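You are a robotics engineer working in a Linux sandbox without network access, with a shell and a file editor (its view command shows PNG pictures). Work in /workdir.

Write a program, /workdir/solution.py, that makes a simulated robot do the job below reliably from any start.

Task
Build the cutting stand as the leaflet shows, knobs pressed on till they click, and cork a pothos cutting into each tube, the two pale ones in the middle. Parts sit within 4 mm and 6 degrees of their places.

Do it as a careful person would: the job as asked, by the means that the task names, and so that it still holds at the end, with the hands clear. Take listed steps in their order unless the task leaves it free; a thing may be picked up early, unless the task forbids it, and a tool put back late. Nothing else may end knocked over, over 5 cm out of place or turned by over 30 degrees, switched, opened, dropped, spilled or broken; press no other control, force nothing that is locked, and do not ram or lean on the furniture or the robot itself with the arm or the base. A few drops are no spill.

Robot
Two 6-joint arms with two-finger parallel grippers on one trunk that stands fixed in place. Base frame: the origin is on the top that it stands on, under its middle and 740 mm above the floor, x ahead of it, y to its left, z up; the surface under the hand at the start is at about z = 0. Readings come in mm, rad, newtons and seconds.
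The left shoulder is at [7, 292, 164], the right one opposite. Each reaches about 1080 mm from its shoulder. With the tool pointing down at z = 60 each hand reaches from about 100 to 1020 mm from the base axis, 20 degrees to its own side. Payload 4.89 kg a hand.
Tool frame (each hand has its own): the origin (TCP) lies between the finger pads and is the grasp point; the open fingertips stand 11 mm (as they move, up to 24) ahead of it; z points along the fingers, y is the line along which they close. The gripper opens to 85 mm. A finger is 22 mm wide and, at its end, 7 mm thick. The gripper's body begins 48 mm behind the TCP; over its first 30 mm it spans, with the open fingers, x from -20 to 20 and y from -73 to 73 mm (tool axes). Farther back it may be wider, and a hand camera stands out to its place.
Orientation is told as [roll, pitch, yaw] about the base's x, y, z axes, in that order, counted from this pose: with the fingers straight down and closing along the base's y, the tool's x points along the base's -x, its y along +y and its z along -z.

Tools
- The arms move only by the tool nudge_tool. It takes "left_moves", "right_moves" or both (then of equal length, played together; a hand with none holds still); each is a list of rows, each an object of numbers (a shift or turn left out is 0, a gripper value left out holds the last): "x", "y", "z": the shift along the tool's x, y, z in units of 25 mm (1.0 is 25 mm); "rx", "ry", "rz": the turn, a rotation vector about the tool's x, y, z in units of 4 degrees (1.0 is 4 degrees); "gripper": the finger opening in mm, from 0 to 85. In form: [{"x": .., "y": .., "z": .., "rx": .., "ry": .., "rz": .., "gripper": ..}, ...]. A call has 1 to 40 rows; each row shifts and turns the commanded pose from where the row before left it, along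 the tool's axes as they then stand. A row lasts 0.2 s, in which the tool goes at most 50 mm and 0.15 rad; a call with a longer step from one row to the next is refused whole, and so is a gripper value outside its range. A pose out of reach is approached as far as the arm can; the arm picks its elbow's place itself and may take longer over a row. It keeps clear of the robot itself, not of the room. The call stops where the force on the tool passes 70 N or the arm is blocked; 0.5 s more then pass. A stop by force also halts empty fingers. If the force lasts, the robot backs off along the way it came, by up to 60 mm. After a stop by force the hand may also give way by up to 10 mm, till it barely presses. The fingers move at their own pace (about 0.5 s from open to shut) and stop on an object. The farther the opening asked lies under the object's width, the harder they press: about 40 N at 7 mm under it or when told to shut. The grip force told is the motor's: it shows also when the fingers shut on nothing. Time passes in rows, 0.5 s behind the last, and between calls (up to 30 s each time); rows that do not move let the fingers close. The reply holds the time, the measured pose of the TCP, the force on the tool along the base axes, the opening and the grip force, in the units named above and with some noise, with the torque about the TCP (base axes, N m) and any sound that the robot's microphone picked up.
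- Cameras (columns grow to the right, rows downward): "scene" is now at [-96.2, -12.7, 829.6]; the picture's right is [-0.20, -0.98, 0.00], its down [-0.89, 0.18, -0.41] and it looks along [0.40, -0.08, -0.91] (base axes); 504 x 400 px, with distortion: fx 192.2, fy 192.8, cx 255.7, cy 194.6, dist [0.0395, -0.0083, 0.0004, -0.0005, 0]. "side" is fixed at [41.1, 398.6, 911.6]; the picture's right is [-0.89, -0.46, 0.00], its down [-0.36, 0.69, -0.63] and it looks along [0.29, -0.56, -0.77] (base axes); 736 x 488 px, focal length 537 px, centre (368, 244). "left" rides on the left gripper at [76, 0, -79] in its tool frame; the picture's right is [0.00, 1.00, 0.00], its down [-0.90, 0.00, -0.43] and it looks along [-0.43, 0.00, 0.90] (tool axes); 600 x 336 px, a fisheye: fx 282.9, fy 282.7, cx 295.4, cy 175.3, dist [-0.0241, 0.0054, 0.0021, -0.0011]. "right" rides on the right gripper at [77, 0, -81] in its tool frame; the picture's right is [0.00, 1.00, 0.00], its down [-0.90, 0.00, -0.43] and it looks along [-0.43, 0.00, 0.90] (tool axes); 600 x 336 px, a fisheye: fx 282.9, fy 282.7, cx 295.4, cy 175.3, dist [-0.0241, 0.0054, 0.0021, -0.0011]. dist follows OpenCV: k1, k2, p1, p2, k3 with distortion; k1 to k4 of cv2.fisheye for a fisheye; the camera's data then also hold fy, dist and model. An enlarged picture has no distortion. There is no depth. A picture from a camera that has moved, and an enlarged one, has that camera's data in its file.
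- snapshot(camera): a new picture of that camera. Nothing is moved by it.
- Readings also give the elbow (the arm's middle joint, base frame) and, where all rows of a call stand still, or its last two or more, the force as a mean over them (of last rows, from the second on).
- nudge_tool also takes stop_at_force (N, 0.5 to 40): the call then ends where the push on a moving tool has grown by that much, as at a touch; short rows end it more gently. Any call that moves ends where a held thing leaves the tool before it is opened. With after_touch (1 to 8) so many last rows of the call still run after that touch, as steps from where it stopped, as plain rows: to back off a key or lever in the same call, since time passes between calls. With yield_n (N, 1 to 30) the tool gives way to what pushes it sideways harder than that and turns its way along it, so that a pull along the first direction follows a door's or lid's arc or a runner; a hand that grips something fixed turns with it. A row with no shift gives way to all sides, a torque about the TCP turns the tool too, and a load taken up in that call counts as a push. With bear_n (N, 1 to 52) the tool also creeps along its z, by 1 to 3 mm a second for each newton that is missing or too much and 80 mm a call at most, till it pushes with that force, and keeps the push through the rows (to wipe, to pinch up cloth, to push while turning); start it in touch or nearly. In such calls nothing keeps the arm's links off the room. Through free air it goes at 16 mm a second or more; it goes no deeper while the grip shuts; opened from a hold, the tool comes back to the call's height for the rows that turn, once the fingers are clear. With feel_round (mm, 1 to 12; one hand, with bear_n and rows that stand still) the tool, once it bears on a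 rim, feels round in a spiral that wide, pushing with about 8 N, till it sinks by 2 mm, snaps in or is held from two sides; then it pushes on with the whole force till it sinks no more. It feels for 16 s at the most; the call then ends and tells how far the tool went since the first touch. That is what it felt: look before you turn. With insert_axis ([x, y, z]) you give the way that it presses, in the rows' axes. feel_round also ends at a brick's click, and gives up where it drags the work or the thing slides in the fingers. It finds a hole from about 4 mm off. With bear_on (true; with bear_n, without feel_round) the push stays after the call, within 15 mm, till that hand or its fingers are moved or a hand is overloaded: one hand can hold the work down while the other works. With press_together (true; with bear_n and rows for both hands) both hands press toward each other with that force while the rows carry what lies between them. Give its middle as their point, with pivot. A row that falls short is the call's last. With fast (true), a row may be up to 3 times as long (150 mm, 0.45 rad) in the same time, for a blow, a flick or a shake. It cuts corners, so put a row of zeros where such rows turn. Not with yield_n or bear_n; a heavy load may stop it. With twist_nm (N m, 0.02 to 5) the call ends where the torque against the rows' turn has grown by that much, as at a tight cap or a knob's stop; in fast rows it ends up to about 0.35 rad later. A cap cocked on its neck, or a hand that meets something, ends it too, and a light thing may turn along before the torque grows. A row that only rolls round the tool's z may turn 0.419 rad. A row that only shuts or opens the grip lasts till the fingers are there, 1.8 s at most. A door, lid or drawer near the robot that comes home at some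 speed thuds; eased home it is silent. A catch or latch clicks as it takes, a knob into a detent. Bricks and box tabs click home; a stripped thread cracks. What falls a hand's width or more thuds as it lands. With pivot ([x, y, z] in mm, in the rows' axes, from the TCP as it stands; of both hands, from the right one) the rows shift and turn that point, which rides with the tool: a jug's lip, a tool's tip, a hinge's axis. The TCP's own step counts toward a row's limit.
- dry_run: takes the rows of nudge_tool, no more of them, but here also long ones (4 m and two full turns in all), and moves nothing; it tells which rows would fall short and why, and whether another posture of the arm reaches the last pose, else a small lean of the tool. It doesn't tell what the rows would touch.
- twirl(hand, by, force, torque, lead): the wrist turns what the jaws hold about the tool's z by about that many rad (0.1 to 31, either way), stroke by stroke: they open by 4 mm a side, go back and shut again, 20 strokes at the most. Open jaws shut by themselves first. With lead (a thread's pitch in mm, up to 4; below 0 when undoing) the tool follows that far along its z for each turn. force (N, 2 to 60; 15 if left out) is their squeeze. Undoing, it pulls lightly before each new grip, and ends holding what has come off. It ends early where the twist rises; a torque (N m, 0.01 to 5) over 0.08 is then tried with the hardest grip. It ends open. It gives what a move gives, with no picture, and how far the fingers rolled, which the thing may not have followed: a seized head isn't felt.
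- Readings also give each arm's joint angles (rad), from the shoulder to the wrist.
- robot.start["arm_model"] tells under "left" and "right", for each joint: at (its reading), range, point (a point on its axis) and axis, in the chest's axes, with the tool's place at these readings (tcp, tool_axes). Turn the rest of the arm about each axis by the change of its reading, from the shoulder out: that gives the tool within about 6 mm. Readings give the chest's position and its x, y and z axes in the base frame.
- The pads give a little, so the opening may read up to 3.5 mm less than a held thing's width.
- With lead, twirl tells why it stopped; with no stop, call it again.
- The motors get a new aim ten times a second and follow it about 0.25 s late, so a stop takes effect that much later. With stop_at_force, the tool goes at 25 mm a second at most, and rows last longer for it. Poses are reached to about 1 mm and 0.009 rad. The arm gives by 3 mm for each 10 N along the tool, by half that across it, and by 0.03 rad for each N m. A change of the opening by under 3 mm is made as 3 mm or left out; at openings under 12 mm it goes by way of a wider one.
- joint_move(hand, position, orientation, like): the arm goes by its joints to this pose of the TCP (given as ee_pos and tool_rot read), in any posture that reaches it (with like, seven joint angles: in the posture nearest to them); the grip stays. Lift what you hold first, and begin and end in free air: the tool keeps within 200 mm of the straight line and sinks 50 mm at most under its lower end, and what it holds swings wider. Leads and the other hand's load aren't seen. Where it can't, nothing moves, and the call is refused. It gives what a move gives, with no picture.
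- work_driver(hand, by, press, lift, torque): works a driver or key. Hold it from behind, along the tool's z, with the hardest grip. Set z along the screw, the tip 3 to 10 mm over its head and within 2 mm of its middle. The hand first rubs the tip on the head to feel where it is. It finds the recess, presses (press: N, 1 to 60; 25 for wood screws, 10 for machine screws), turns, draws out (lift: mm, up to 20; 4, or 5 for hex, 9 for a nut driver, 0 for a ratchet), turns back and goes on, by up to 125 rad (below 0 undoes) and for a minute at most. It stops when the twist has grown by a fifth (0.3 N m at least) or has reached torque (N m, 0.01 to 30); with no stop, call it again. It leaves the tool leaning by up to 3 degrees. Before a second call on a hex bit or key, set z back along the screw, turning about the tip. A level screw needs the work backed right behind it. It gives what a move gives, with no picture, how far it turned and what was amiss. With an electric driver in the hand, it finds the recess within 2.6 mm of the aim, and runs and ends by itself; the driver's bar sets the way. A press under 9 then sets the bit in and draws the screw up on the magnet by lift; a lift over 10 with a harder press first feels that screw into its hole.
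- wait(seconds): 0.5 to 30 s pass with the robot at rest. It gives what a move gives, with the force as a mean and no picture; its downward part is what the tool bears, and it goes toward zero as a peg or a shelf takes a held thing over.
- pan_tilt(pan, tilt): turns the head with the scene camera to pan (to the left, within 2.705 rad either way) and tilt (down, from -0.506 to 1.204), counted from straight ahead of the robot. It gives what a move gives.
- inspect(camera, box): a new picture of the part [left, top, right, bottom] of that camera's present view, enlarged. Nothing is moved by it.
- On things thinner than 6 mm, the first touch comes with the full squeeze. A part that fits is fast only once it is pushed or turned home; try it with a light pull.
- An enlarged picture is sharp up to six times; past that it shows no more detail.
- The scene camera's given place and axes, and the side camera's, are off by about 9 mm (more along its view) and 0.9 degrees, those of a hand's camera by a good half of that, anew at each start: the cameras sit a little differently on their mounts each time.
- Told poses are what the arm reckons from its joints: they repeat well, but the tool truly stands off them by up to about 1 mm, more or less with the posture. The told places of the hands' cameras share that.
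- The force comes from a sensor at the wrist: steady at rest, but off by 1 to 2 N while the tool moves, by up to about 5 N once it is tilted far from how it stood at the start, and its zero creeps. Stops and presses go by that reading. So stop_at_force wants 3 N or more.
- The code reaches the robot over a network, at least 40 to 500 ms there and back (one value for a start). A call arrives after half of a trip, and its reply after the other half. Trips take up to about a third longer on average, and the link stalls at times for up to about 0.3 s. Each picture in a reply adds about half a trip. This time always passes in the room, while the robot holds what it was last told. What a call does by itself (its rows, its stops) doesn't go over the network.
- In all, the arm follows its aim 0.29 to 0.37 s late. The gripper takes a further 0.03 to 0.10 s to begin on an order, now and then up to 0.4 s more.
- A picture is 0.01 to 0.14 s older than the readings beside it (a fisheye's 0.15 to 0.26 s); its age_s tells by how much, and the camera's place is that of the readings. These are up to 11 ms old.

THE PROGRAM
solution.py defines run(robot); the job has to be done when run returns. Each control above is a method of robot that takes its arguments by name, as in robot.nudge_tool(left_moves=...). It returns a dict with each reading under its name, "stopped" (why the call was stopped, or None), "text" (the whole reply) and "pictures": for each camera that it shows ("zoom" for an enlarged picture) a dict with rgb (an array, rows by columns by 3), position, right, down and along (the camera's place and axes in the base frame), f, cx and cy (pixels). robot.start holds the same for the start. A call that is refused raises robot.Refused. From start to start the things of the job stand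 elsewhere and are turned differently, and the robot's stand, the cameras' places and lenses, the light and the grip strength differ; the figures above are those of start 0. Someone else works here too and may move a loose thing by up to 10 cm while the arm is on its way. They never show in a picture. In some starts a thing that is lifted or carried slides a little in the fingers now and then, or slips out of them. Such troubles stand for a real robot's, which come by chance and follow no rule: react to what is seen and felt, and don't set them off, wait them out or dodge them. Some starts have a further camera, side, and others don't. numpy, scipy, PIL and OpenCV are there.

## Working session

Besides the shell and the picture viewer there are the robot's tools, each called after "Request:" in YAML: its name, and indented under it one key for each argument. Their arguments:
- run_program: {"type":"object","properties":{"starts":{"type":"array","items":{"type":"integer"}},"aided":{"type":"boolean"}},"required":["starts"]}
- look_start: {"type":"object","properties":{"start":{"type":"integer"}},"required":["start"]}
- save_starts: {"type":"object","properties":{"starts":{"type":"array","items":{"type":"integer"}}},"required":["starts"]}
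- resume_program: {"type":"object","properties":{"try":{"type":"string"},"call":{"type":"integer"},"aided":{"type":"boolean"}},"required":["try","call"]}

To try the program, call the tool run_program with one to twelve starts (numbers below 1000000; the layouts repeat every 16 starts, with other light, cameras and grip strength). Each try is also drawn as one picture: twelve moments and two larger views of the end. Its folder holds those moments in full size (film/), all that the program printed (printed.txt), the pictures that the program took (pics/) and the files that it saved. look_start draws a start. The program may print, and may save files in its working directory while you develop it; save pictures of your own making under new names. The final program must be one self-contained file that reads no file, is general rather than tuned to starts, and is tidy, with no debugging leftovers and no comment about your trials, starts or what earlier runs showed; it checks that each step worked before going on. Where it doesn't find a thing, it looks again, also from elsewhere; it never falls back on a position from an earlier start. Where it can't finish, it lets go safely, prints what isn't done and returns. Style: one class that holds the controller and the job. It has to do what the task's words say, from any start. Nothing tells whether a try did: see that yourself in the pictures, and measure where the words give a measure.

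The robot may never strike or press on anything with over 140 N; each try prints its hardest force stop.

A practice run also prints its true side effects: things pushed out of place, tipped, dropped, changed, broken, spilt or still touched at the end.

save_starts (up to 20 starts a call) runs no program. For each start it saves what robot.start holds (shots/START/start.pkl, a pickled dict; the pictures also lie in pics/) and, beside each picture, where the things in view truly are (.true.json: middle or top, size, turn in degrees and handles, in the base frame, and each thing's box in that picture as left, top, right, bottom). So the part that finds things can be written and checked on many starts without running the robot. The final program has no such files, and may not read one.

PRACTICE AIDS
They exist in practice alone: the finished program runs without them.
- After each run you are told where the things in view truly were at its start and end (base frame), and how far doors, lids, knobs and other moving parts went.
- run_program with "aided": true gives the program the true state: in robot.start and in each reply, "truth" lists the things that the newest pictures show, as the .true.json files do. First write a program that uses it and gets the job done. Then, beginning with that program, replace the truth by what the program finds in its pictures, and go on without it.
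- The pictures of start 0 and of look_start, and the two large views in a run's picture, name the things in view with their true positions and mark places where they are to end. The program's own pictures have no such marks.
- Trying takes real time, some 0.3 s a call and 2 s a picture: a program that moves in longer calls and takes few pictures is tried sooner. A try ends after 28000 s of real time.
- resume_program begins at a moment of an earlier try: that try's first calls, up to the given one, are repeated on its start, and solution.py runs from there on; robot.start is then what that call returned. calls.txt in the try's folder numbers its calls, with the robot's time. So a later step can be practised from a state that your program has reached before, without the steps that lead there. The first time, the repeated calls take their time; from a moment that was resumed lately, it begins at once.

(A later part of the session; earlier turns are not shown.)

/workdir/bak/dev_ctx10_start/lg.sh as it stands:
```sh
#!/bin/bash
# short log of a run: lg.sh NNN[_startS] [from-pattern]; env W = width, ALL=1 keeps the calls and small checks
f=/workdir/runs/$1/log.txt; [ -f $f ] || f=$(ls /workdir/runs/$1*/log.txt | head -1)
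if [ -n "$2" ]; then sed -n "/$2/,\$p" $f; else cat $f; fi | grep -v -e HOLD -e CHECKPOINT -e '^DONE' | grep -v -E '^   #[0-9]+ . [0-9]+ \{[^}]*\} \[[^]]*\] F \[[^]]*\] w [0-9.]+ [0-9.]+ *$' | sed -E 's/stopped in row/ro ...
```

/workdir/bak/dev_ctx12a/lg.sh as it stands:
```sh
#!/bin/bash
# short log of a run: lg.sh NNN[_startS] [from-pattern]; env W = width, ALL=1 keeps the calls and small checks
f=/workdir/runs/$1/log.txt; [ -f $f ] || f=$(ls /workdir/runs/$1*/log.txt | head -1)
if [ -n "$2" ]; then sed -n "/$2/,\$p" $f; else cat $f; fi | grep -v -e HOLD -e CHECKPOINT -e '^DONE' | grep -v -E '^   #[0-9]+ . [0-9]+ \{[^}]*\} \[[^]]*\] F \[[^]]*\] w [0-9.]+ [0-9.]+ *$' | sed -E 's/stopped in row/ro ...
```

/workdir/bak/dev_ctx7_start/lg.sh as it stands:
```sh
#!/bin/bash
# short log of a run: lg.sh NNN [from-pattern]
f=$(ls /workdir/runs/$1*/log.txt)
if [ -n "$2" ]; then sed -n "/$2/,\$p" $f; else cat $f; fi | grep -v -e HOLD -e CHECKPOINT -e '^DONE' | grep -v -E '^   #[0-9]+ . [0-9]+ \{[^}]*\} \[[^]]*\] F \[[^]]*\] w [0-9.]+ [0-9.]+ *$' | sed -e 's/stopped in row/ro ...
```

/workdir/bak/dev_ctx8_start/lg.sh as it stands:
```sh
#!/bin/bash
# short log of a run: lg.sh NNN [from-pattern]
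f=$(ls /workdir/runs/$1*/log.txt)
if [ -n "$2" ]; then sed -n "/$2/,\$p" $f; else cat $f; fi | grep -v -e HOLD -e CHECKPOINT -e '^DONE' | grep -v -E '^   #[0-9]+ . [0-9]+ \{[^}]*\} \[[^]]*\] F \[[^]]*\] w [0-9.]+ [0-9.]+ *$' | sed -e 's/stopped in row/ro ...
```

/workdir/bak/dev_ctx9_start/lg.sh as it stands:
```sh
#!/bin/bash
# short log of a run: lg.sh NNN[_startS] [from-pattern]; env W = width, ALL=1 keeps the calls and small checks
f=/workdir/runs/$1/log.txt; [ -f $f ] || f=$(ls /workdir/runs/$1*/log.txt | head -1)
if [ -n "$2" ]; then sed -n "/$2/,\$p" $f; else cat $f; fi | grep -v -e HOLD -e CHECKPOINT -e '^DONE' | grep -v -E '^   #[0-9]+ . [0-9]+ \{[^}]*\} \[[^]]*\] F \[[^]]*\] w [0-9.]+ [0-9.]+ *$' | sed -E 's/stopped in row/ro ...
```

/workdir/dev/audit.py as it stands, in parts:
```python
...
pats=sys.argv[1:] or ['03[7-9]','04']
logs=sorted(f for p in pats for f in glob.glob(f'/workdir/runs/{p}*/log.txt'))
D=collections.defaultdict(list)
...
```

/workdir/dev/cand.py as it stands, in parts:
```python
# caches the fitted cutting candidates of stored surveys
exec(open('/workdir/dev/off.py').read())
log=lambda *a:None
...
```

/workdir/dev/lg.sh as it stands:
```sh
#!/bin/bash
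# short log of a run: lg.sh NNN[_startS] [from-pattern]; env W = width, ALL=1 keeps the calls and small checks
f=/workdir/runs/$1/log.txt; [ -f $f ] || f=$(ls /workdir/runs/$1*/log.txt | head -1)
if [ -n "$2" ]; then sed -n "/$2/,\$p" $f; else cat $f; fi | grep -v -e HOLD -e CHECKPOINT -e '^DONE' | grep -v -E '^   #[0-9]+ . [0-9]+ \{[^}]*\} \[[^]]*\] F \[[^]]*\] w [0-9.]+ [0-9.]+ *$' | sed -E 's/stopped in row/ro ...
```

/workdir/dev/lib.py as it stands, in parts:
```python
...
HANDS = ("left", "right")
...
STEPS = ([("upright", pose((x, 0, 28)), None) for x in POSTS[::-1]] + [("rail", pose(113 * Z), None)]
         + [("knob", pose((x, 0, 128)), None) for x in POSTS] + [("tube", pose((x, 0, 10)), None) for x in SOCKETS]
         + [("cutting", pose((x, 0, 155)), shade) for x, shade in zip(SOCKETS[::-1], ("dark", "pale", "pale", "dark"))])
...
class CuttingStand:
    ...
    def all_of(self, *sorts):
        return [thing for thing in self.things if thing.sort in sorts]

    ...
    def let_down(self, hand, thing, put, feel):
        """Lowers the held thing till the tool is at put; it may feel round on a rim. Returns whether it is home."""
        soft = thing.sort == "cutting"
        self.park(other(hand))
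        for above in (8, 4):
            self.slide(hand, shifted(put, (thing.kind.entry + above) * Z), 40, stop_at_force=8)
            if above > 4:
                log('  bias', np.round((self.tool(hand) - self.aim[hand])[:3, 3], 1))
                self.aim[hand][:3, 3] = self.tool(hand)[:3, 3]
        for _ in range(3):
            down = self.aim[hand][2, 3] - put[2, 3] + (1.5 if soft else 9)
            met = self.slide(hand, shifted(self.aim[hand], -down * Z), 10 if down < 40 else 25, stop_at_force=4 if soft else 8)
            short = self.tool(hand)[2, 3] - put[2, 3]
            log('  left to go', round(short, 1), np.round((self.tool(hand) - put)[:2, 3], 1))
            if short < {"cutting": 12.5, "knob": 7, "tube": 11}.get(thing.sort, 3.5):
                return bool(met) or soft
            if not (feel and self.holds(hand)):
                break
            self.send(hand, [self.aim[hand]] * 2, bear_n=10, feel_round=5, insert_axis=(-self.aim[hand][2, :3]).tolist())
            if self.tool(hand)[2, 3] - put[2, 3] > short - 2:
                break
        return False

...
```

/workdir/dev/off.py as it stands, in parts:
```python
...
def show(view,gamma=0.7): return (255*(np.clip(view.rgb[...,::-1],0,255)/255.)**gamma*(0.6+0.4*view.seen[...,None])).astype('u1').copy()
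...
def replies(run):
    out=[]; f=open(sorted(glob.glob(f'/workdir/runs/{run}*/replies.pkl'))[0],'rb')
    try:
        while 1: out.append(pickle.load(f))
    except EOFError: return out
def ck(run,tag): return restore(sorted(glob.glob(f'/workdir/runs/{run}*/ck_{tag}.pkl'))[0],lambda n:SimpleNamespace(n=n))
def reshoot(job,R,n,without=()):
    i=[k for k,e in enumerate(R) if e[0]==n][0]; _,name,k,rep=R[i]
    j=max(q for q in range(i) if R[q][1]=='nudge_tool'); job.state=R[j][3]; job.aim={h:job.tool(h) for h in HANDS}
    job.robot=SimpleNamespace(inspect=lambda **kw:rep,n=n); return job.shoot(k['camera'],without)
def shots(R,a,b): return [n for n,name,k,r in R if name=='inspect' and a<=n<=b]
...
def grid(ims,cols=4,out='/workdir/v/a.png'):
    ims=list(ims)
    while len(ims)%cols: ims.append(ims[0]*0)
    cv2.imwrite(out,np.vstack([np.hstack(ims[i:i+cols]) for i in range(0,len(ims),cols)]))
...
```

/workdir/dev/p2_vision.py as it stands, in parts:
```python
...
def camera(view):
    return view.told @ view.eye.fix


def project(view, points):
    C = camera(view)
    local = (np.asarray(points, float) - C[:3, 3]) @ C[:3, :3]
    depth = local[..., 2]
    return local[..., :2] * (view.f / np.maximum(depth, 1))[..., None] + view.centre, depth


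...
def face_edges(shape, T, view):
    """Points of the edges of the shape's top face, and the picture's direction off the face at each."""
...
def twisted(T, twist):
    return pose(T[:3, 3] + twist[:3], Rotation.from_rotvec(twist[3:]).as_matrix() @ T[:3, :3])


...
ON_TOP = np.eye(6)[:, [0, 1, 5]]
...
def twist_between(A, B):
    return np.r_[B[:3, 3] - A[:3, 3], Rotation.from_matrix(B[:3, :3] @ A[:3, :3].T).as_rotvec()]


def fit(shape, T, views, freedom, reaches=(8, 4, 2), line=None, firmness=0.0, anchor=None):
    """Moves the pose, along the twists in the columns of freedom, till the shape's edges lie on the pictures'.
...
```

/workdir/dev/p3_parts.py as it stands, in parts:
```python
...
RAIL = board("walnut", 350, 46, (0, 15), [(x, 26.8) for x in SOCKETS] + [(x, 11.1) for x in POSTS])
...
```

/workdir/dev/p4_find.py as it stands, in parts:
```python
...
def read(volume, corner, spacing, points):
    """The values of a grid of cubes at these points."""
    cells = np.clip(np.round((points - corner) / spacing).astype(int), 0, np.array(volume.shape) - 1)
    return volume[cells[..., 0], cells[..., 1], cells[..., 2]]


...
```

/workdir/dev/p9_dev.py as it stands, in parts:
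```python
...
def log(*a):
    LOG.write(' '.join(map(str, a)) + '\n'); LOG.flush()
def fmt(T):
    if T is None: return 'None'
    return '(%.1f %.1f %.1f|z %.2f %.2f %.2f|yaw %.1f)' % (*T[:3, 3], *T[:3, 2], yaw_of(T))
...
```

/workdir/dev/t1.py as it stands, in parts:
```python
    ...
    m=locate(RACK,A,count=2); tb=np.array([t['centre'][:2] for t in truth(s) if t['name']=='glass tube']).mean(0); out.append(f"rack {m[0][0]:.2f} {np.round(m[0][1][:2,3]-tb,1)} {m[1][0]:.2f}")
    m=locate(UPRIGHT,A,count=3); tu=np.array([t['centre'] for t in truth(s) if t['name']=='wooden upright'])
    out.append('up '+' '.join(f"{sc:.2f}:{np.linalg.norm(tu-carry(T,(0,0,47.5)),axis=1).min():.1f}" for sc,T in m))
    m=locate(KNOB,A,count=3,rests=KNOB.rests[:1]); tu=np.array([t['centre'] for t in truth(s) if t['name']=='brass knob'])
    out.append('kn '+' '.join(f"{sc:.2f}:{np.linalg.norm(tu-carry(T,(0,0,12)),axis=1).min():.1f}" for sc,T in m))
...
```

```bash
cd /workdir; cat > /tmp/a.py <<'E'
exec(open('/workdir/dev/off.py').read())
R=replies('049_start70'); job=ck('049_start70','s2')
print('plinth',fmt(job.plinth.T)); rail=job.all_of('rail')[0]; print('rail',fmt(rail.T))
for h in HANDS: print(h,np.round(job.eye[h].fix[:3,3],2),np.round(np.degrees(Rotation.from_matrix(job.eye[h].fix[:3,:3]).as_rotvec()),2))
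print(shots(R,176,245))
ims=[]
for n in (181,194,240):
    v=reshoot(job,R,n,[rail.name])
    T,share=fit(RAIL,rail.T,[v],ON_TOP,(4,2,2),firmness=100.0)
    print(n,share,np.round(twist_between(rail.T,T)*(1,1,1,57,57,57),2), fmt(camera(v)))
    im=cv2.resize(show(v),None,fx=1.5,fy=1.5)
    for F,col in ((rail.T,(0,255,0)),(T,(0,0,255))):
        for u in project(v,face_edges(RAIL,F,v)[0])[0]: cv2.circle(im,tuple(((u+0.5)*1.5).astype(int)),1,col,-1)
    ims.append(im)
grid(ims[:2],2)
E
python /tmp/a.py; grep -n "^RAIL\|^PLINTH\|^KNOB" -A7 dev/p3_parts.py | head -60
```

```text
plinth (367.7 -76.9 0.0|z 0.00 0.00 1.00|yaw 89.5)
rail (367.7 -76.9 113.0|z 0.00 0.00 1.00|yaw 89.5)
left [-1.8   3.72 -2.67] [-0.07  0.19 -0.39]
right [-7.26 -1.64 -0.12] [ 0.19  0.18 -0.11]
[176, 181, 189, 191, 194, 196, 198, 215, 217, 219, 221, 223, 225, 228, 230, 232, 235, 240]
181 0.5980392156862745 [-0.33 -0.03  0.    0.    0.   -0.61] (316.4 -291.8 264.9|z 0.29 0.30 -0.91|yaw 134.6)
194 0.8495575221238938 [-0.42  0.2   0.    0.    0.   -0.7 ] (289.5 -217.3 264.8|z 0.41 -0.11 -0.91|yaw 74.9)
240 0.4591194968553459 [-0.03  0.03  0.    0.    0.    0.03] (261.0 -259.7 241.9|z 0.69 0.18 -0.70|yaw 104.7)
55:PLINTH = board("walnut", 360, 90, (0, 28), [(x, 26.3) for x in SOCKETS], POSTS)
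56:RAIL = board("walnut", 350, 46, (0, 15), [(x, 26.8) for x in SOCKETS] + [(x, 11.1) for x in POSTS])
57-RACK = loose("pine", [brick((-115, 115), (-35, 35), (0, 42))], [(np.eye(3), 0, 180)])
58-HOLDER = loose("pine", [brick((-150, 150), (-22, 22), (90, 102)), brick((-150, 150), (-35, 35), (0, 8)),
59-                        brick((-150, -138), (-22, 22), (8, 90)), brick((138, 150), (-22, 22), (8, 90))],
60-               [(np.eye(3), 0, 180)])
61-
62-# An upright's origin is the middle of the shoulder round its tenon; z runs to the pin.
63-UPRIGHT = loose("beech", [brick((-9, 9), (-18, 18), (0, 85)), brick((-5.8, 5.8), (-12.8, 12.8), (-16, 0)),
--
67:KNOB = loose("brass", [lathe((0, 10), (14, 11.4), (23, 10))], [(np.eye(3), 0, 1)])
68-TUBE = SimpleNamespace(tint="glaze", solids=[lathe((0, 6.5), (2, 10.5), (7, 12.5), (145, 12.5))])
69-SQUARE_END = SimpleNamespace(solids=[lathe((0, 12.5), (145, 12.5))])
70-# A cutting's origin is the underside of its cork's head; z runs to the leaves.
71-CORK = SimpleNamespace(tint="cork", solids=[lathe((0, 13.5), (15.5, 13.5)), lathe((0, 9.2), (-7.5, 9.2), (-13.5, 7.5))])
72-HEAD = SimpleNamespace(tint="cork", solids=CORK.solids[:1])
73-
74-# The leaflet leans back on its stand. Its origin is the middle of the sheet's foot; x runs level to the back.
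--
178:RAIL_GRASPS = [
179-    way for tilt in (0, 15, 30) for x in (0, -16, 16, -66, 66)
180-    for way in grasp_set(46, (0, 180), tilt, (x, 0, 2.5 + 11 * np.sin(np.radians(tilt))), 0, tilt / 60 + abs(x) / 80)]
181-HOLDER_GRASPS = [
182-    way for tilt in (0, 25) for x in (0, -72, 72, -132, 132)
183-    for way in grasp_set(44, (0, 180), tilt, (x, 0, 88 + 11 * np.sin(np.radians(tilt))), 0, tilt / 60 + abs(x) / 200)]
184:KNOB_GRASPS = round_grasps(24, 24) + end_grasps(23) + [
185-    way for tilt, height, past, cost in ((60, 16, 5, 1.1), (45, 16, 3.5, 1.2), (135, 7, 3.5, 1.5))
186-    for way in grasp_set(24, ALL_ROUND, tilt, height * Z, past, cost)]
187-CUTTING_GRASPS = [
188-    way for tilt, cost in ((55, 0.5), (62, 0.1), (68, 0), (78, 0), (90, 0.1), (105, 0.6), (120, 0.7), (135, 0.8), (150, 0.9))
189-    for past, shallow in ((10.5, 0), (8, 0.1), (4.5, 0.8))
190-    for way in grasp_set(27, ALL_ROUND, tilt, 8 * Z, past, cost + shallow, 0.5)]
191-# Where a cork's head rests on a board, the fingers take it higher up.
```

View /workdir/v/a.png

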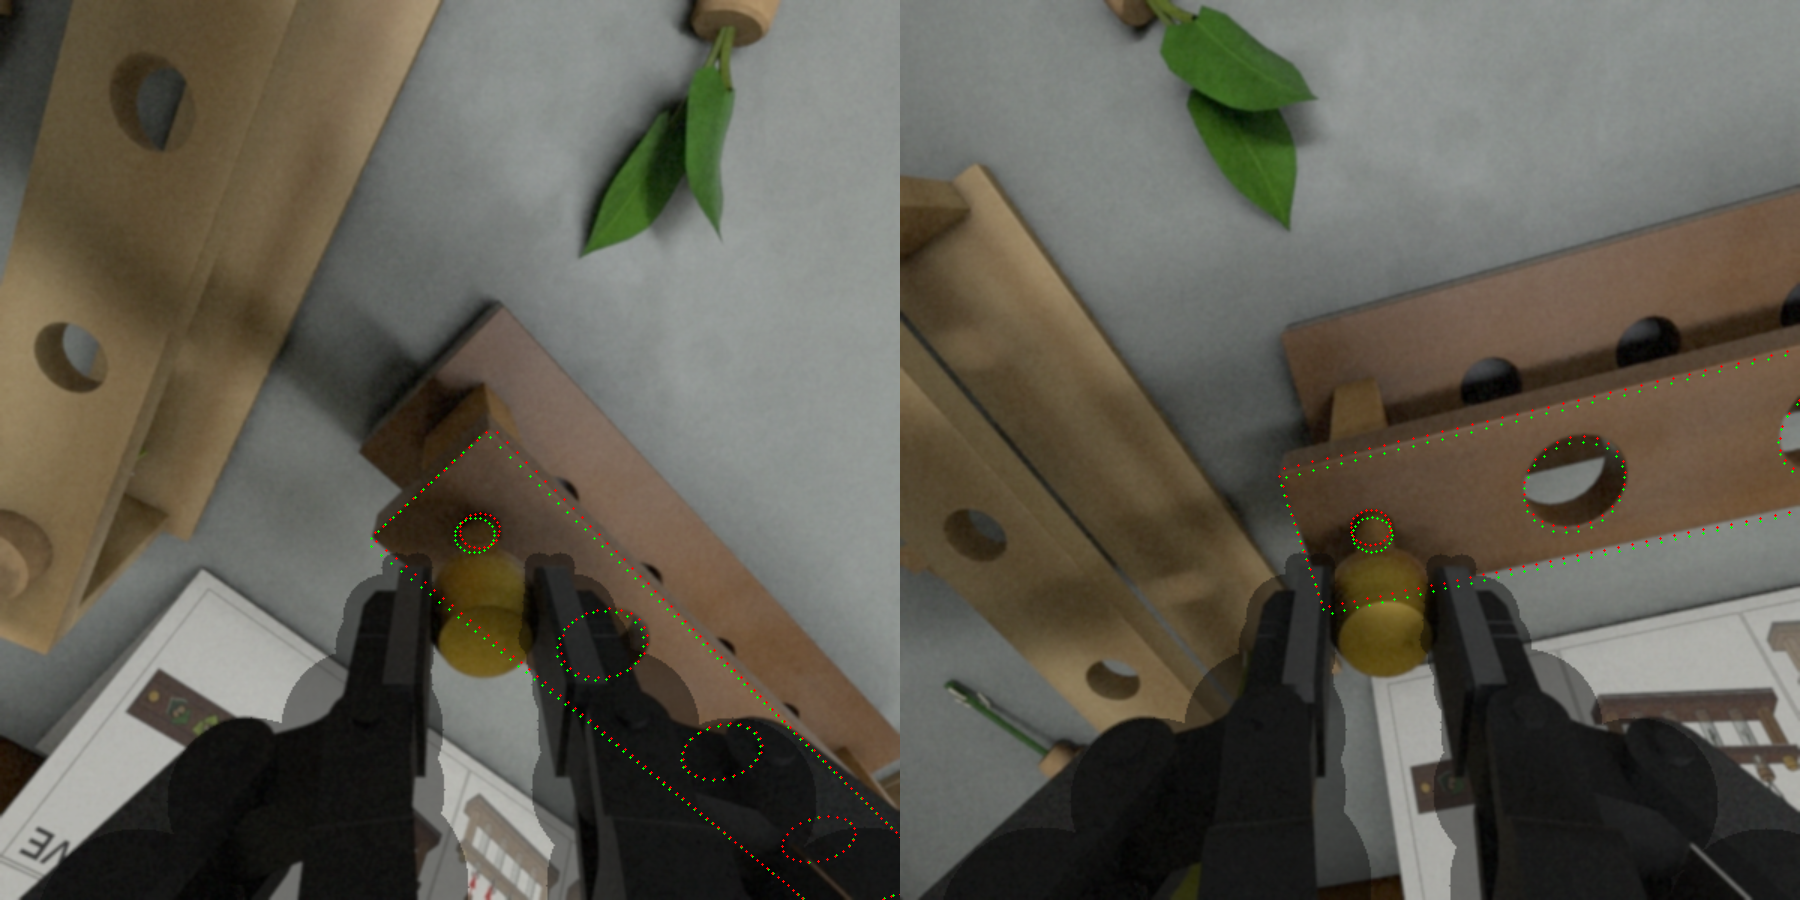

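```bash
cd /workdir; cat > dev/trk.py <<'E'
exec(open('/workdir/dev/off.py').read())
import re
rows=[]
for d in sorted(glob.glob('/workdir/runs/0[34]*_start*')):
    run=d.split('/')[-1]
    if not os.path.exists(d+'/ck_s4.pkl') and '70' not in run or not os.path.exists(d+'/ck_clear.pkl'): continue
    L=open(d+'/log.txt').read().split('\n')
    f=open(d+'/replies.pkl','rb'); tru={}
    try:
        while 1:
            n,name,k,rep=pickle.load(f)
            tru[n]=(rep.get('truth',[]),name,{h:rep.get(h+'_ee_pos') for h in HANDS})
            if n>420: break
    except EOFError: pass
    if not any(t[0] for t in tru.values()): continue
    P0=ck(run,'clear').plinth.T; P=P0.copy(); step=-1; first=True
    for i,l in enumerate(L):
        if l.startswith('STEP'):
            step=int(l.split()[1]); first=True
            if step>4: break
            if step>0: P=ck(run,f's{step-1}').plinth.T
            own=np.zeros(3)
        if step<0 or not first: continue
        if l.startswith('  track'):
            share=float(l.split()[3]); tw=np.array(re.findall(r'-?\d+\.\d*',l[l.index('['):]),float)
            if share>0.5: P=twisted(P,np.array([tw[0],tw[1],0,0,0,tw[2]/57.3])); 
            last=(share,tw)
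        if l.startswith('  follow plinth'): first=False
        if l.startswith('  bias'):
            first=False
            n=int(L[i+1].split()[0][1:]); hand=L[i+1].split()[1]; left=[x for x in L[i:i+5] if 'left to go' in x]
            sort,seat,_=STEPS[step]; word={'upright':'wooden upright','rail':'tube rail','knob':'brass knob'}[sort]
            at=(P@seat)[:2,3]
            c=[np.array(t['centre']) for t in tru[n][0] if t['name']==word]
            if not c or sort=='rail' or not left: continue
            c=min(c,key=lambda p:np.linalg.norm(p[:2]-at))
            # true seat: the upright once it is in
            ups=[np.array(t['centre'][:2]) for m in tru for t in tru[m][0] if t['name']=='wooden upright' and abs(t['centre'][2]-76)<1 and t['tilt']==0 and np.linalg.norm(np.array(t['centre'][:2])-at)<8 and (m<=n or sort=='upright')]
            if not ups or np.linalg.norm(c[:2]-at)>15: continue
            u=ups[-1] if sort=='knob' else ups[0]
            corr=at-(P0@seat)[:2,3]; err=c[:2]-u
            rows.append((run,sort,hand,*err,*corr,float(left[0].split()[3])))
            print('%-13s %-7s %s err %4.1f %4.1f corr %4.1f %4.1f left %.1f share %.2f'%(*rows[-1],last[0]))
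pickle.dump(rows,open('/tmp/trk.pkl','wb'))
for sort in ('upright','knob'):
    A=np.array([r[3:] for r in rows if r[1]==sort])
    for w in (1,0.7,0.5,0.3,0): print(sort,len(A),'weight',w,'rms',np.round(np.sqrt(((A[:,:2]-(1-w)*A[:,2:4])**2).mean(0)),2),'max',np.round(np.sort(np.linalg.norm(A[:,:2]-(1-w)*A[:,2:4],axis=1))[-4:],1))
E
python dev/trk.py > /tmp/trk.txt 2>&1; tail -10 /tmp/trk.txt; grep knob /tmp/trk.txt | awk '$11>3' ; echo; grep upright /tmp/trk.txt | awk '$11>3'
```

```text
upright 55 weight 1 rms [0.76 1.41] max [2.2 3.2 4.1 7.1]
upright 55 weight 0.7 rms [0.76 1.41] max [2.4 3.2 4.1 7.1]
upright 55 weight 0.5 rms [0.78 1.41] max [2.5 3.2 4.2 7.1]
upright 55 weight 0.3 rms [0.82 1.41] max [2.6 3.2 4.2 7.1]
upright 55 weight 0 rms [0.92 1.41] max [2.8 3.2 4.2 7.1]
knob 52 weight 1 rms [1.26 0.85] max [2.2 2.8 2.8 4. ]
knob 52 weight 0.7 rms [1.1  0.84] max [2.1 2.6 2.9 3.6]
knob 52 weight 0.5 rms [1.02 0.83] max [2.1 2.4 2.9 3.4]
knob 52 weight 0.3 rms [0.98 0.84] max [2.3 2.3 3.  3.1]
knob 52 weight 0 rms [0.99 0.85] max [2.3 2.7 2.7 3. ]
046_start51   knob    r err  2.0 -2.0 corr  1.7  0.3 left 9.9 share 0.81
047_start48   knob    r err -4.0  0.0 corr -1.3 -0.1 left 10.6 share 1.00
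049_start70   knob    r err -2.0  0.0 corr -2.5 -0.1 left 10.6 share 0.65

037_start18   upright l err  1.0 -1.0 corr -0.6  0.1 left 16.9 share 0.92
038_start26   upright l err  1.0  7.0 corr -0.7  0.1 left 16.1 share 0.86
040_start32   upright r err -1.0  2.0 corr  0.3 -0.0 left 15.1 share 0.92
040_start35   upright r err  1.0  1.0 corr  0.1  0.2 left 16.5 share 0.52
040_start36   upright l err  0.0 -2.0 corr  0.2 -0.3 left 20.0 share 0.84
040_start36   upright r err  0.0 -1.0 corr -0.5 -0.1 left 16.1 share 0.69
042_start40   upright l err -2.0  1.0 corr -0.5 -0.1 left 14.7 share 1.00
042_start40   upright r err -1.0  2.0 corr  0.8 -0.2 left 17.9 share 0.79
042_start44   upright r err -1.0  1.0 corr  0.6  0.1 left 16.1 share 0.53
042_start45   upright l err -1.0  4.0 corr  0.1 -0.0 left 19.1 share 0.78
046_start51   upright l err  0.0 -2.0 corr  0.2 -0.0 left 15.5 share 0.90
046_start55   upright r err  1.0  1.0 corr  0.4 -0.1 left 17.1 share 0.61
049_start65   upright r err -1.0 -3.0 corr -0.4  0.1 left 20.8 share 0.71
049_start66   upright r err -1.0 -1.0 corr -1.0 -0.0 left 20.4 share 0.66
049_start68   upright l err -1.0 -1.0 corr -0.1  0.1 left 17.3 share 0.91
upright 55 weight 1 rms [0.76 1.41] max [2.2 3.2 4.1 7.1]
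upright 55 weight 0.7 rms [0.76 1.41] max [2.4 3.2 4.1 7.1]
upright 55 weight 0.5 rms [0.78 1.41] max [2.5 3.2 4.2 7.1]
upright 55 weight 0.3 rms [0.82 1.41] max [2.6 3.2 4.2 7.1]
upright 55 weight 0 rms [0.92 1.41] max [2.8 3.2 4.2 7.1]
```

```bash
cd /workdir; W=170 dev/lg.sh 049_start79 | grep -v "heights\|corked\|bore\|  knob\|bias\|track\|left to go" | awk '/^STEP 9/{f=1} f||NR<16' | head -150
```

```text
 holder first (367.0 -316.0 0.0|z 0.00 0.00 1.00)
 discover upright [(0.85, '(443.1 -126.3 9.0|z 0.01 -1.00 0.00)'), (0.85, '(478.6 19.8 9.0|z -0.07 1.00 0.00)'), (0.6, '(732.9 377.1 18.0|z 0.83 0.56 0.00)'), (0.35, '(39
 discover knob [(0.96, '(86.1 -3.7 0.0|z 0.00 0.00 1.00)'), (0.86, '(201.6 210.2 0.0|z 0.00 0.00 1.00)'), (0.33, '(457.4 -320.0 0.0|z 0.00 0.00 1.00)')]
 discover c[(0.9, '(491.0 -279.1 21.3|z -0.32 -0.94 0.11)'), (0.88, '(79.8 -194.4 14.0|z -0.99 0.06 0.09)'), (0.85, '(261.2 -372.9 13.4|z 0.99 0.01 0.13)'), (0.79, '(186.
 * holder 0 (354.4 -319.7 0.0|z 0.00 0.00 1.00) 
 * rack 1 (354.3 198.6 0.0|z 0.00 0.00 1.00) 
 * plinth 2 (352.4 -81.5 0.0|z 0.00 0.00 1.00) 
 * rail 7 (228.9 -68.8 0.0|z 0.00 0.00 1.00) 
 * upright 8 (443.1 -126.3 9.0|z 0.01 -1.00 0.00) 
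 * upright 9 (478.6 19.8 9.0|z -0.07 1.00 0.00) 
 * knob 10 (86.1 -3.7 0.0|z 0.00 0.00 1.00) 
 * knob 11 (201.6 210.2 0.0|z 0.00 0.00 1.00) 
 * c12 pale (491.0 -279.1 21.3|z -0.32 -0.94 0.11) 
 * c13 pale (79.8 -194.4 14.0|z -0.99 0.06 0.09) 
 * c14 dark (261.2 -372.9 13.4|z 0.99 0.01 0.13) 
STEP 9
 examine c15 (565.8 -435.0 11.7|z 0.31 0.94 0.10) 0.93 [ 8.4 102.7]
 reach c15 right w 27 49 tilt 62 (570.2 -421.8 27.2|z -0.12 -0.36 -0.93) score 3.78 [ 0. 0. 60.]
 #396 r 1 {} [569.7, -423.3, 27.2] F [0.5, 2.6, -0.7] w 24.9 1.6 row 1 (right hand): the held thing left the tool; 
 #397 r 2 {} [569.7, -423.2, 27.2] F [0.7, 2.6, -0.7] w 23.6 1.0 row 2 (right hand): the held thing left the tool; 
 see hold 3 0.85 [ 0.1 -0.1 -0.1 -0.1 -0.2 0.1] [(0.85, 0), (0.4, 9), (0.37, 10), (0.01, 28), (0.01, 28), (0.01, 44), (0.04, 44), (0.04, 60), (0.07, 60), (0.0, 78), (0.09
 seated c15 1 0.92 [ 0.5 -0.6 0.2 0. 0. 0. ]
STEP 10
 examine c13 (360.3 -476.6 14.4|z 0.99 -0.02 0.11) 0.93 [7.1 1.6]
 reach c13 right w 27 49 tilt 68 (371.9 -476.9 28.1|z -0.27 0.01 -0.96) score 3.8 [ 0. 0. 60.]
 see hold 3 0.82 [ 0.1 -0. -0.2 0.1 0.3 -0.3] [(0.82, 0), (0.83, 6), (0.8, 7), (0.01, 28), (0.03, 28), (0.01, 44), (0.07, 44), (0.01, 60), (0.13, 60), (0.02, 78), (0.11, 
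 seated c13 1 0.86 [0.1 1.6 0.2 0. 0. 0. ]
STEP 11
 examine c12 (491.3 -279.5 21.5|z -0.31 -0.94 0.11) 0.91 [0.5 0.5]
ASIDE c12 None
RAKE c12 0.6 [-9. 44. 0.] [ -8. -19. 107.]
 reach c12 right w 3 3 tilt 67 (477.5 -395.6 47.1|z -0.07 0.33 -0.94) score 0.6 [-9. 44. 0.]
 examine c12 (488.2 -271.1 20.5|z -0.29 -0.94 0.17) 0.87 [14.2 86.6]
ASIDE c12 -1.21
SHOVE 19 1.89 [ 0. -65. 0.]
 reach holder 0 left w 44 66 tilt 0 (282.4 -319.9 110.1|z 0.00 0.00 -1.00) score 1.89 [ 0. -65. 0.]
 follow holder 0 (353.5 -383.9 0.0|z 0.00 0.00 1.00) 0.93 [0.5 0.1]
 examine c12 (487.6 -334.7 19.7|z -0.29 -0.94 0.16) 0.83 [63.6 81.5]
ASIDE c12 -0.84
SHOVE 14 2.75 [ 0. -65. 0.]
 reach holder 0 right w 44 66 tilt 0 (353.5 -383.9 110.1|z 0.00 0.00 -1.00) score 2.75 [ 0. -65. 0.]
 follow holder 0 (354.0 -447.5 0.0|z 0.00 0.00 1.00) 0.89 [1.4 0.1]
 examine c12 (487.3 -399.8 19.6|z -0.29 -0.94 0.16) 0.72 [65.1 88.7]
ASIDE c12 -0.56
SHOVE 24 3.5 [ -0. -65. 0.]
 reach holder 0 right w 44 66 tilt 0 (354.0 -447.5 110.1|z 0.00 0.00 -1.00) score 3.5 [ -0. -65. 0.]
 follow holder 0 (354.2 -511.9 0.0|z 0.00 0.00 1.00) 0.94 [1. 0.]
 examine c12 (486.8 -464.9 19.5|z -0.29 -0.94 0.16) 0.82 [65.1 91. ]
ASIDE c12 -1.06
SHOVE 28 3.51 [ -0. -65. 0.]
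 reach holder 0 right w 44 66 tilt 0 (354.2 -511.9 110.1|z 0.00 0.00 -1.00) score 3.51 [ -0. -65. 0.]
 follow holder 0 (353.8 -575.5 0.0|z 0.00 0.00 1.00) 0.94 [0.8 0.1]
 examine c12 (486.7 -529.0 19.9|z -0.28 -0.94 0.17) 0.84 [64. 91.]
ASIDE c12 -0.86
RAKE c12 1.12 [-80. 24. 0.] [ -6. -22. -46.]
 reach c12 right w 3 3 tilt 100 (522.9 -484.9 29.0|z -0.10 -0.33 -0.94) score 1.12 [-80. 24. 0.]
 examine c12 (441.4 -525.5 18.4|z 0.26 -0.95 0.19) 0.86 [22.3 94.9]
ASIDE c12 0.32
 reach c12 right w 27 49 tilt 120 (444.2 -522.2 31.4|z -0.04 -0.68 -0.73) score 0.32 [-25. 92. 3.]
 set down c12 (180.0 -170.0 17.0|z -0.70 0.70 0.12)
 examine c12 (174.0 -175.1 14.1|z -0.79 0.60 0.12) 0.92 [8.3 7.5]
 reach c12 right w 27 49 tilt 62 (164.0 -167.4 27.6|z 0.28 -0.22 -0.93) score 3.65 [ 0. 0. 60.]
 #578 r 1 {} [163.9, -167.4, 27.9] F [-0.1, 3.0, -0.2] w 23.9 0.6 row 1 (right hand): the held thing left the tool; 
 see hold 3 0.62 [ 0.9 -1.4 -1.2 0. 24.9 -0. ] [(0.04, 1), (0.02, 14), (0.27, 17), (0.01, 28), (0.62, 25), (0.01, 44), (0.15, 44), (0.01, 60), (0.15, 60), (0.01, 79), (0.
 no put
 set down c12 (210.0 -80.0 17.0|z 0.00 0.99 0.12)
 examine c12 (210.3 -77.1 13.7|z 0.01 0.99 0.11) 0.88 [4.4 1. ]
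 reach c12 right w 27 49 tilt 62 (210.4 -64.2 26.9|z -0.00 -0.37 -0.93) score 3.65 [ 0. 0. 60.]
 grasp failed
 examine c12 (210.5 -77.0 12.7|z 0.00 1.00 0.10) 0.93 [1. 0.6]
 reach c12 left w 27 49 tilt 62 (210.5 -63.1 28.1|z -0.00 -0.38 -0.93) score 3.35 [ 0. 0. 60.]
 see hold 3 0.75 [-0. 0.1 1.1 0.1 10.3 -0.3] [(0.64, 3), (0.01, 14), (0.75, 10), (0.05, 28), (0.03, 28), (0.06, 44), (0.13, 44), (0.03, 60), (0.1, 60), (0.0, 78), (0.08, 
 see hold 3 0.55 [-0.1 0.3 0.4 0.1 -0.7 -0.3] [(0.55, 1), (0.14, 14), (0.14, 14), (0.02, 28), (0.14, 28), (0.01, 44), (0.12, 44), (0.02, 60), (0.08, 60), (0.01, 78), (0.1
 seated c12 1 0.78 [-0.1 1.4 -1.4 0. 0. 0. ]
STEP 12
 examine c14 (261.2 -372.9 13.4|z 0.99 0.01 0.13) 0.0 [0. 0.]
 FORGET c14 [ 261. -373. 13.]
 discover c[]
 search c[ 255. -378. 18.]
 discover c[(0.76, '(255.6 -624.0 14.4|z -0.38 0.83 0.41)')]
 examine c31 (249.0 -621.7 14.2|z 0.99 -0.01 0.15) 0.82 [ 7. 170.2]
ASIDE c31 None
RAKE c31 None None None
ASIDE c31 None
RAKE c31 None None None
ASIDE c31 None
RAKE c31 None None None
 FORGET c31 [ 249. -622. 14.]
 search c[ 268. -378. 18.]
 discover c[]
 search c[ 155. -608. 18.]
 discover c[(0.83, '(248.7 -621.8 12.8|z 0.99 -0.01 0.12)')]
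 examine c32 (249.7 -621.9 13.4|z 0.99 -0.01 0.12) 0.89 [1.1 0.2]
ASIDE c32 None
RAKE c32 None None None
ASIDE c32 None
RAKE c32 None None None
ASIDE c32 None
RAKE c32 None None None
 FORGET c32 [ 250. -622. 13.]
 search c[ 258. -490. 18.]
 discover c[]
 search c[ 231. -619. 18.]
 discover c[(0.86, '(249.6 -622.0 13.8|z 0.99 -0.01 0.14)')]
 examine c33 (249.6 -621.9 14.1|z 0.99 -0.01 0.14) 0.92 [0.3 0.4]
ASIDE c33 None
RAKE c33 None None None
ASIDE c33 None
RAKE c33 None None None
ASIDE c33 None
RAKE c33 None None None
 FORGET c33 [ 250. -622. 14.]
 search c[ 213. -614. 18.]
 discover c[(0.9, '(250.3 -621.6 14.2|z 0.99 -0.01 0.14)'), (0.42, '(221.1 -604.3 79.4|z 0.15 0.23 0.96)')]
 examine c34 (249.9 -621.7 14.2|z 0.99 -0.01 0.14) 0.92 [0.4 0.1]
ASIDE c34 None
RAKE c34 None None None
ASIDE c34 None
RAKE c34 None None None
ASIDE c34 None
RAKE c34 None None None
 FORGET c34 [ 250. -622. 14.]
 search c[ 213. -614. 18.]
 discover c[(0.92, '(250.0 -621.5 15.6|z 0.99 -0.01 0.16)')]
 examine c35 (249.7 -621.5 15.0|z 0.99 -0.01 0.15) 0.89 [0.7 0.5]
ASIDE c35 None
RAKE c35 None None None
SHOVE 3 2.8 [ 0. 205. -0.]
 reach holder 0 right w 44 66 tilt 0 (353.8 -575.5 110.1|z 0.00 0.00 -1.00) score 2.8 [ 0. 205. -0.]
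 follow holder 0 (354.0 -369.0 0.0|z 0.00 0.00 1.00) 0.95 [1.2 0. ]
SHOVE 3 2.81 [ 0. 49. -0.]
 reach holder 0 left w 44 66 tilt 0 (354.0 -369.0 110.1|z 0.00 0.00 -1.00) score 2.81 [ 0. 49. -0.]
 follow holder 0 (353.6 -320.8 0.0|z 0.00 0.00 1.00) 0.99 [0.4 0.1]
 seated c15 2 0.78 [-0.2 0.7 0.8 0. 0. 0. ]
 seated c13 2 0.68 [0.2 0.4 0. 0. 0. 0. ]
 seated c12 2 0.77 [ 0.5 -0.3 0.4 0. 0. 0. ]
 examine c35 (249.8 -622.0 14.1|z 0.99 -0.00 0.15) 0.98 [1.1 0.2]
ASIDE c35 None
RAKE c35 -1.34 [-39. 23. 0.] [ -8. 19. 107.]
 reach c35 right w 3 3 tilt 65 (364.2 -628.7 40.4|z -0.31 -0.53 -0.79) score -1.34 [-39. 23. 0.]
 examine c35 (229.2 -618.6 13.7|z 0.98 0.13 0.13) 0.96 [1. 1.6]
ASIDE c35 None
RAKE c35 -1.28 [-43. 56. 0.] [-4. 33. 94.]
 reach c35 right w 3 3 tilt 39 (341.7 -627.1 36.2|z -0.65 -0.50 -0.57) score -1.28 [-43. 56. 0.]
 examine c35 (215.8 -590.5 12.8|z 0.97 0.22 0.12) 0.82 [ 17.7 113.4]
ASIDE c35 None
RAKE c35 1.68 [ 20. -21. 0.] [ -0. -19. -33.]
 reach c35 right w 3 3 tilt 39 (194.2 -565.6 22.6|z -0.60 -0.55 -0.57) score 1.68 [ 20. -21. 0.]
 examine c35 (223.6 -608.8 12.5|z 0.89 0.43 0.11) 0.92 [ 8.7 103.4]
ASIDE c35 0.63
```

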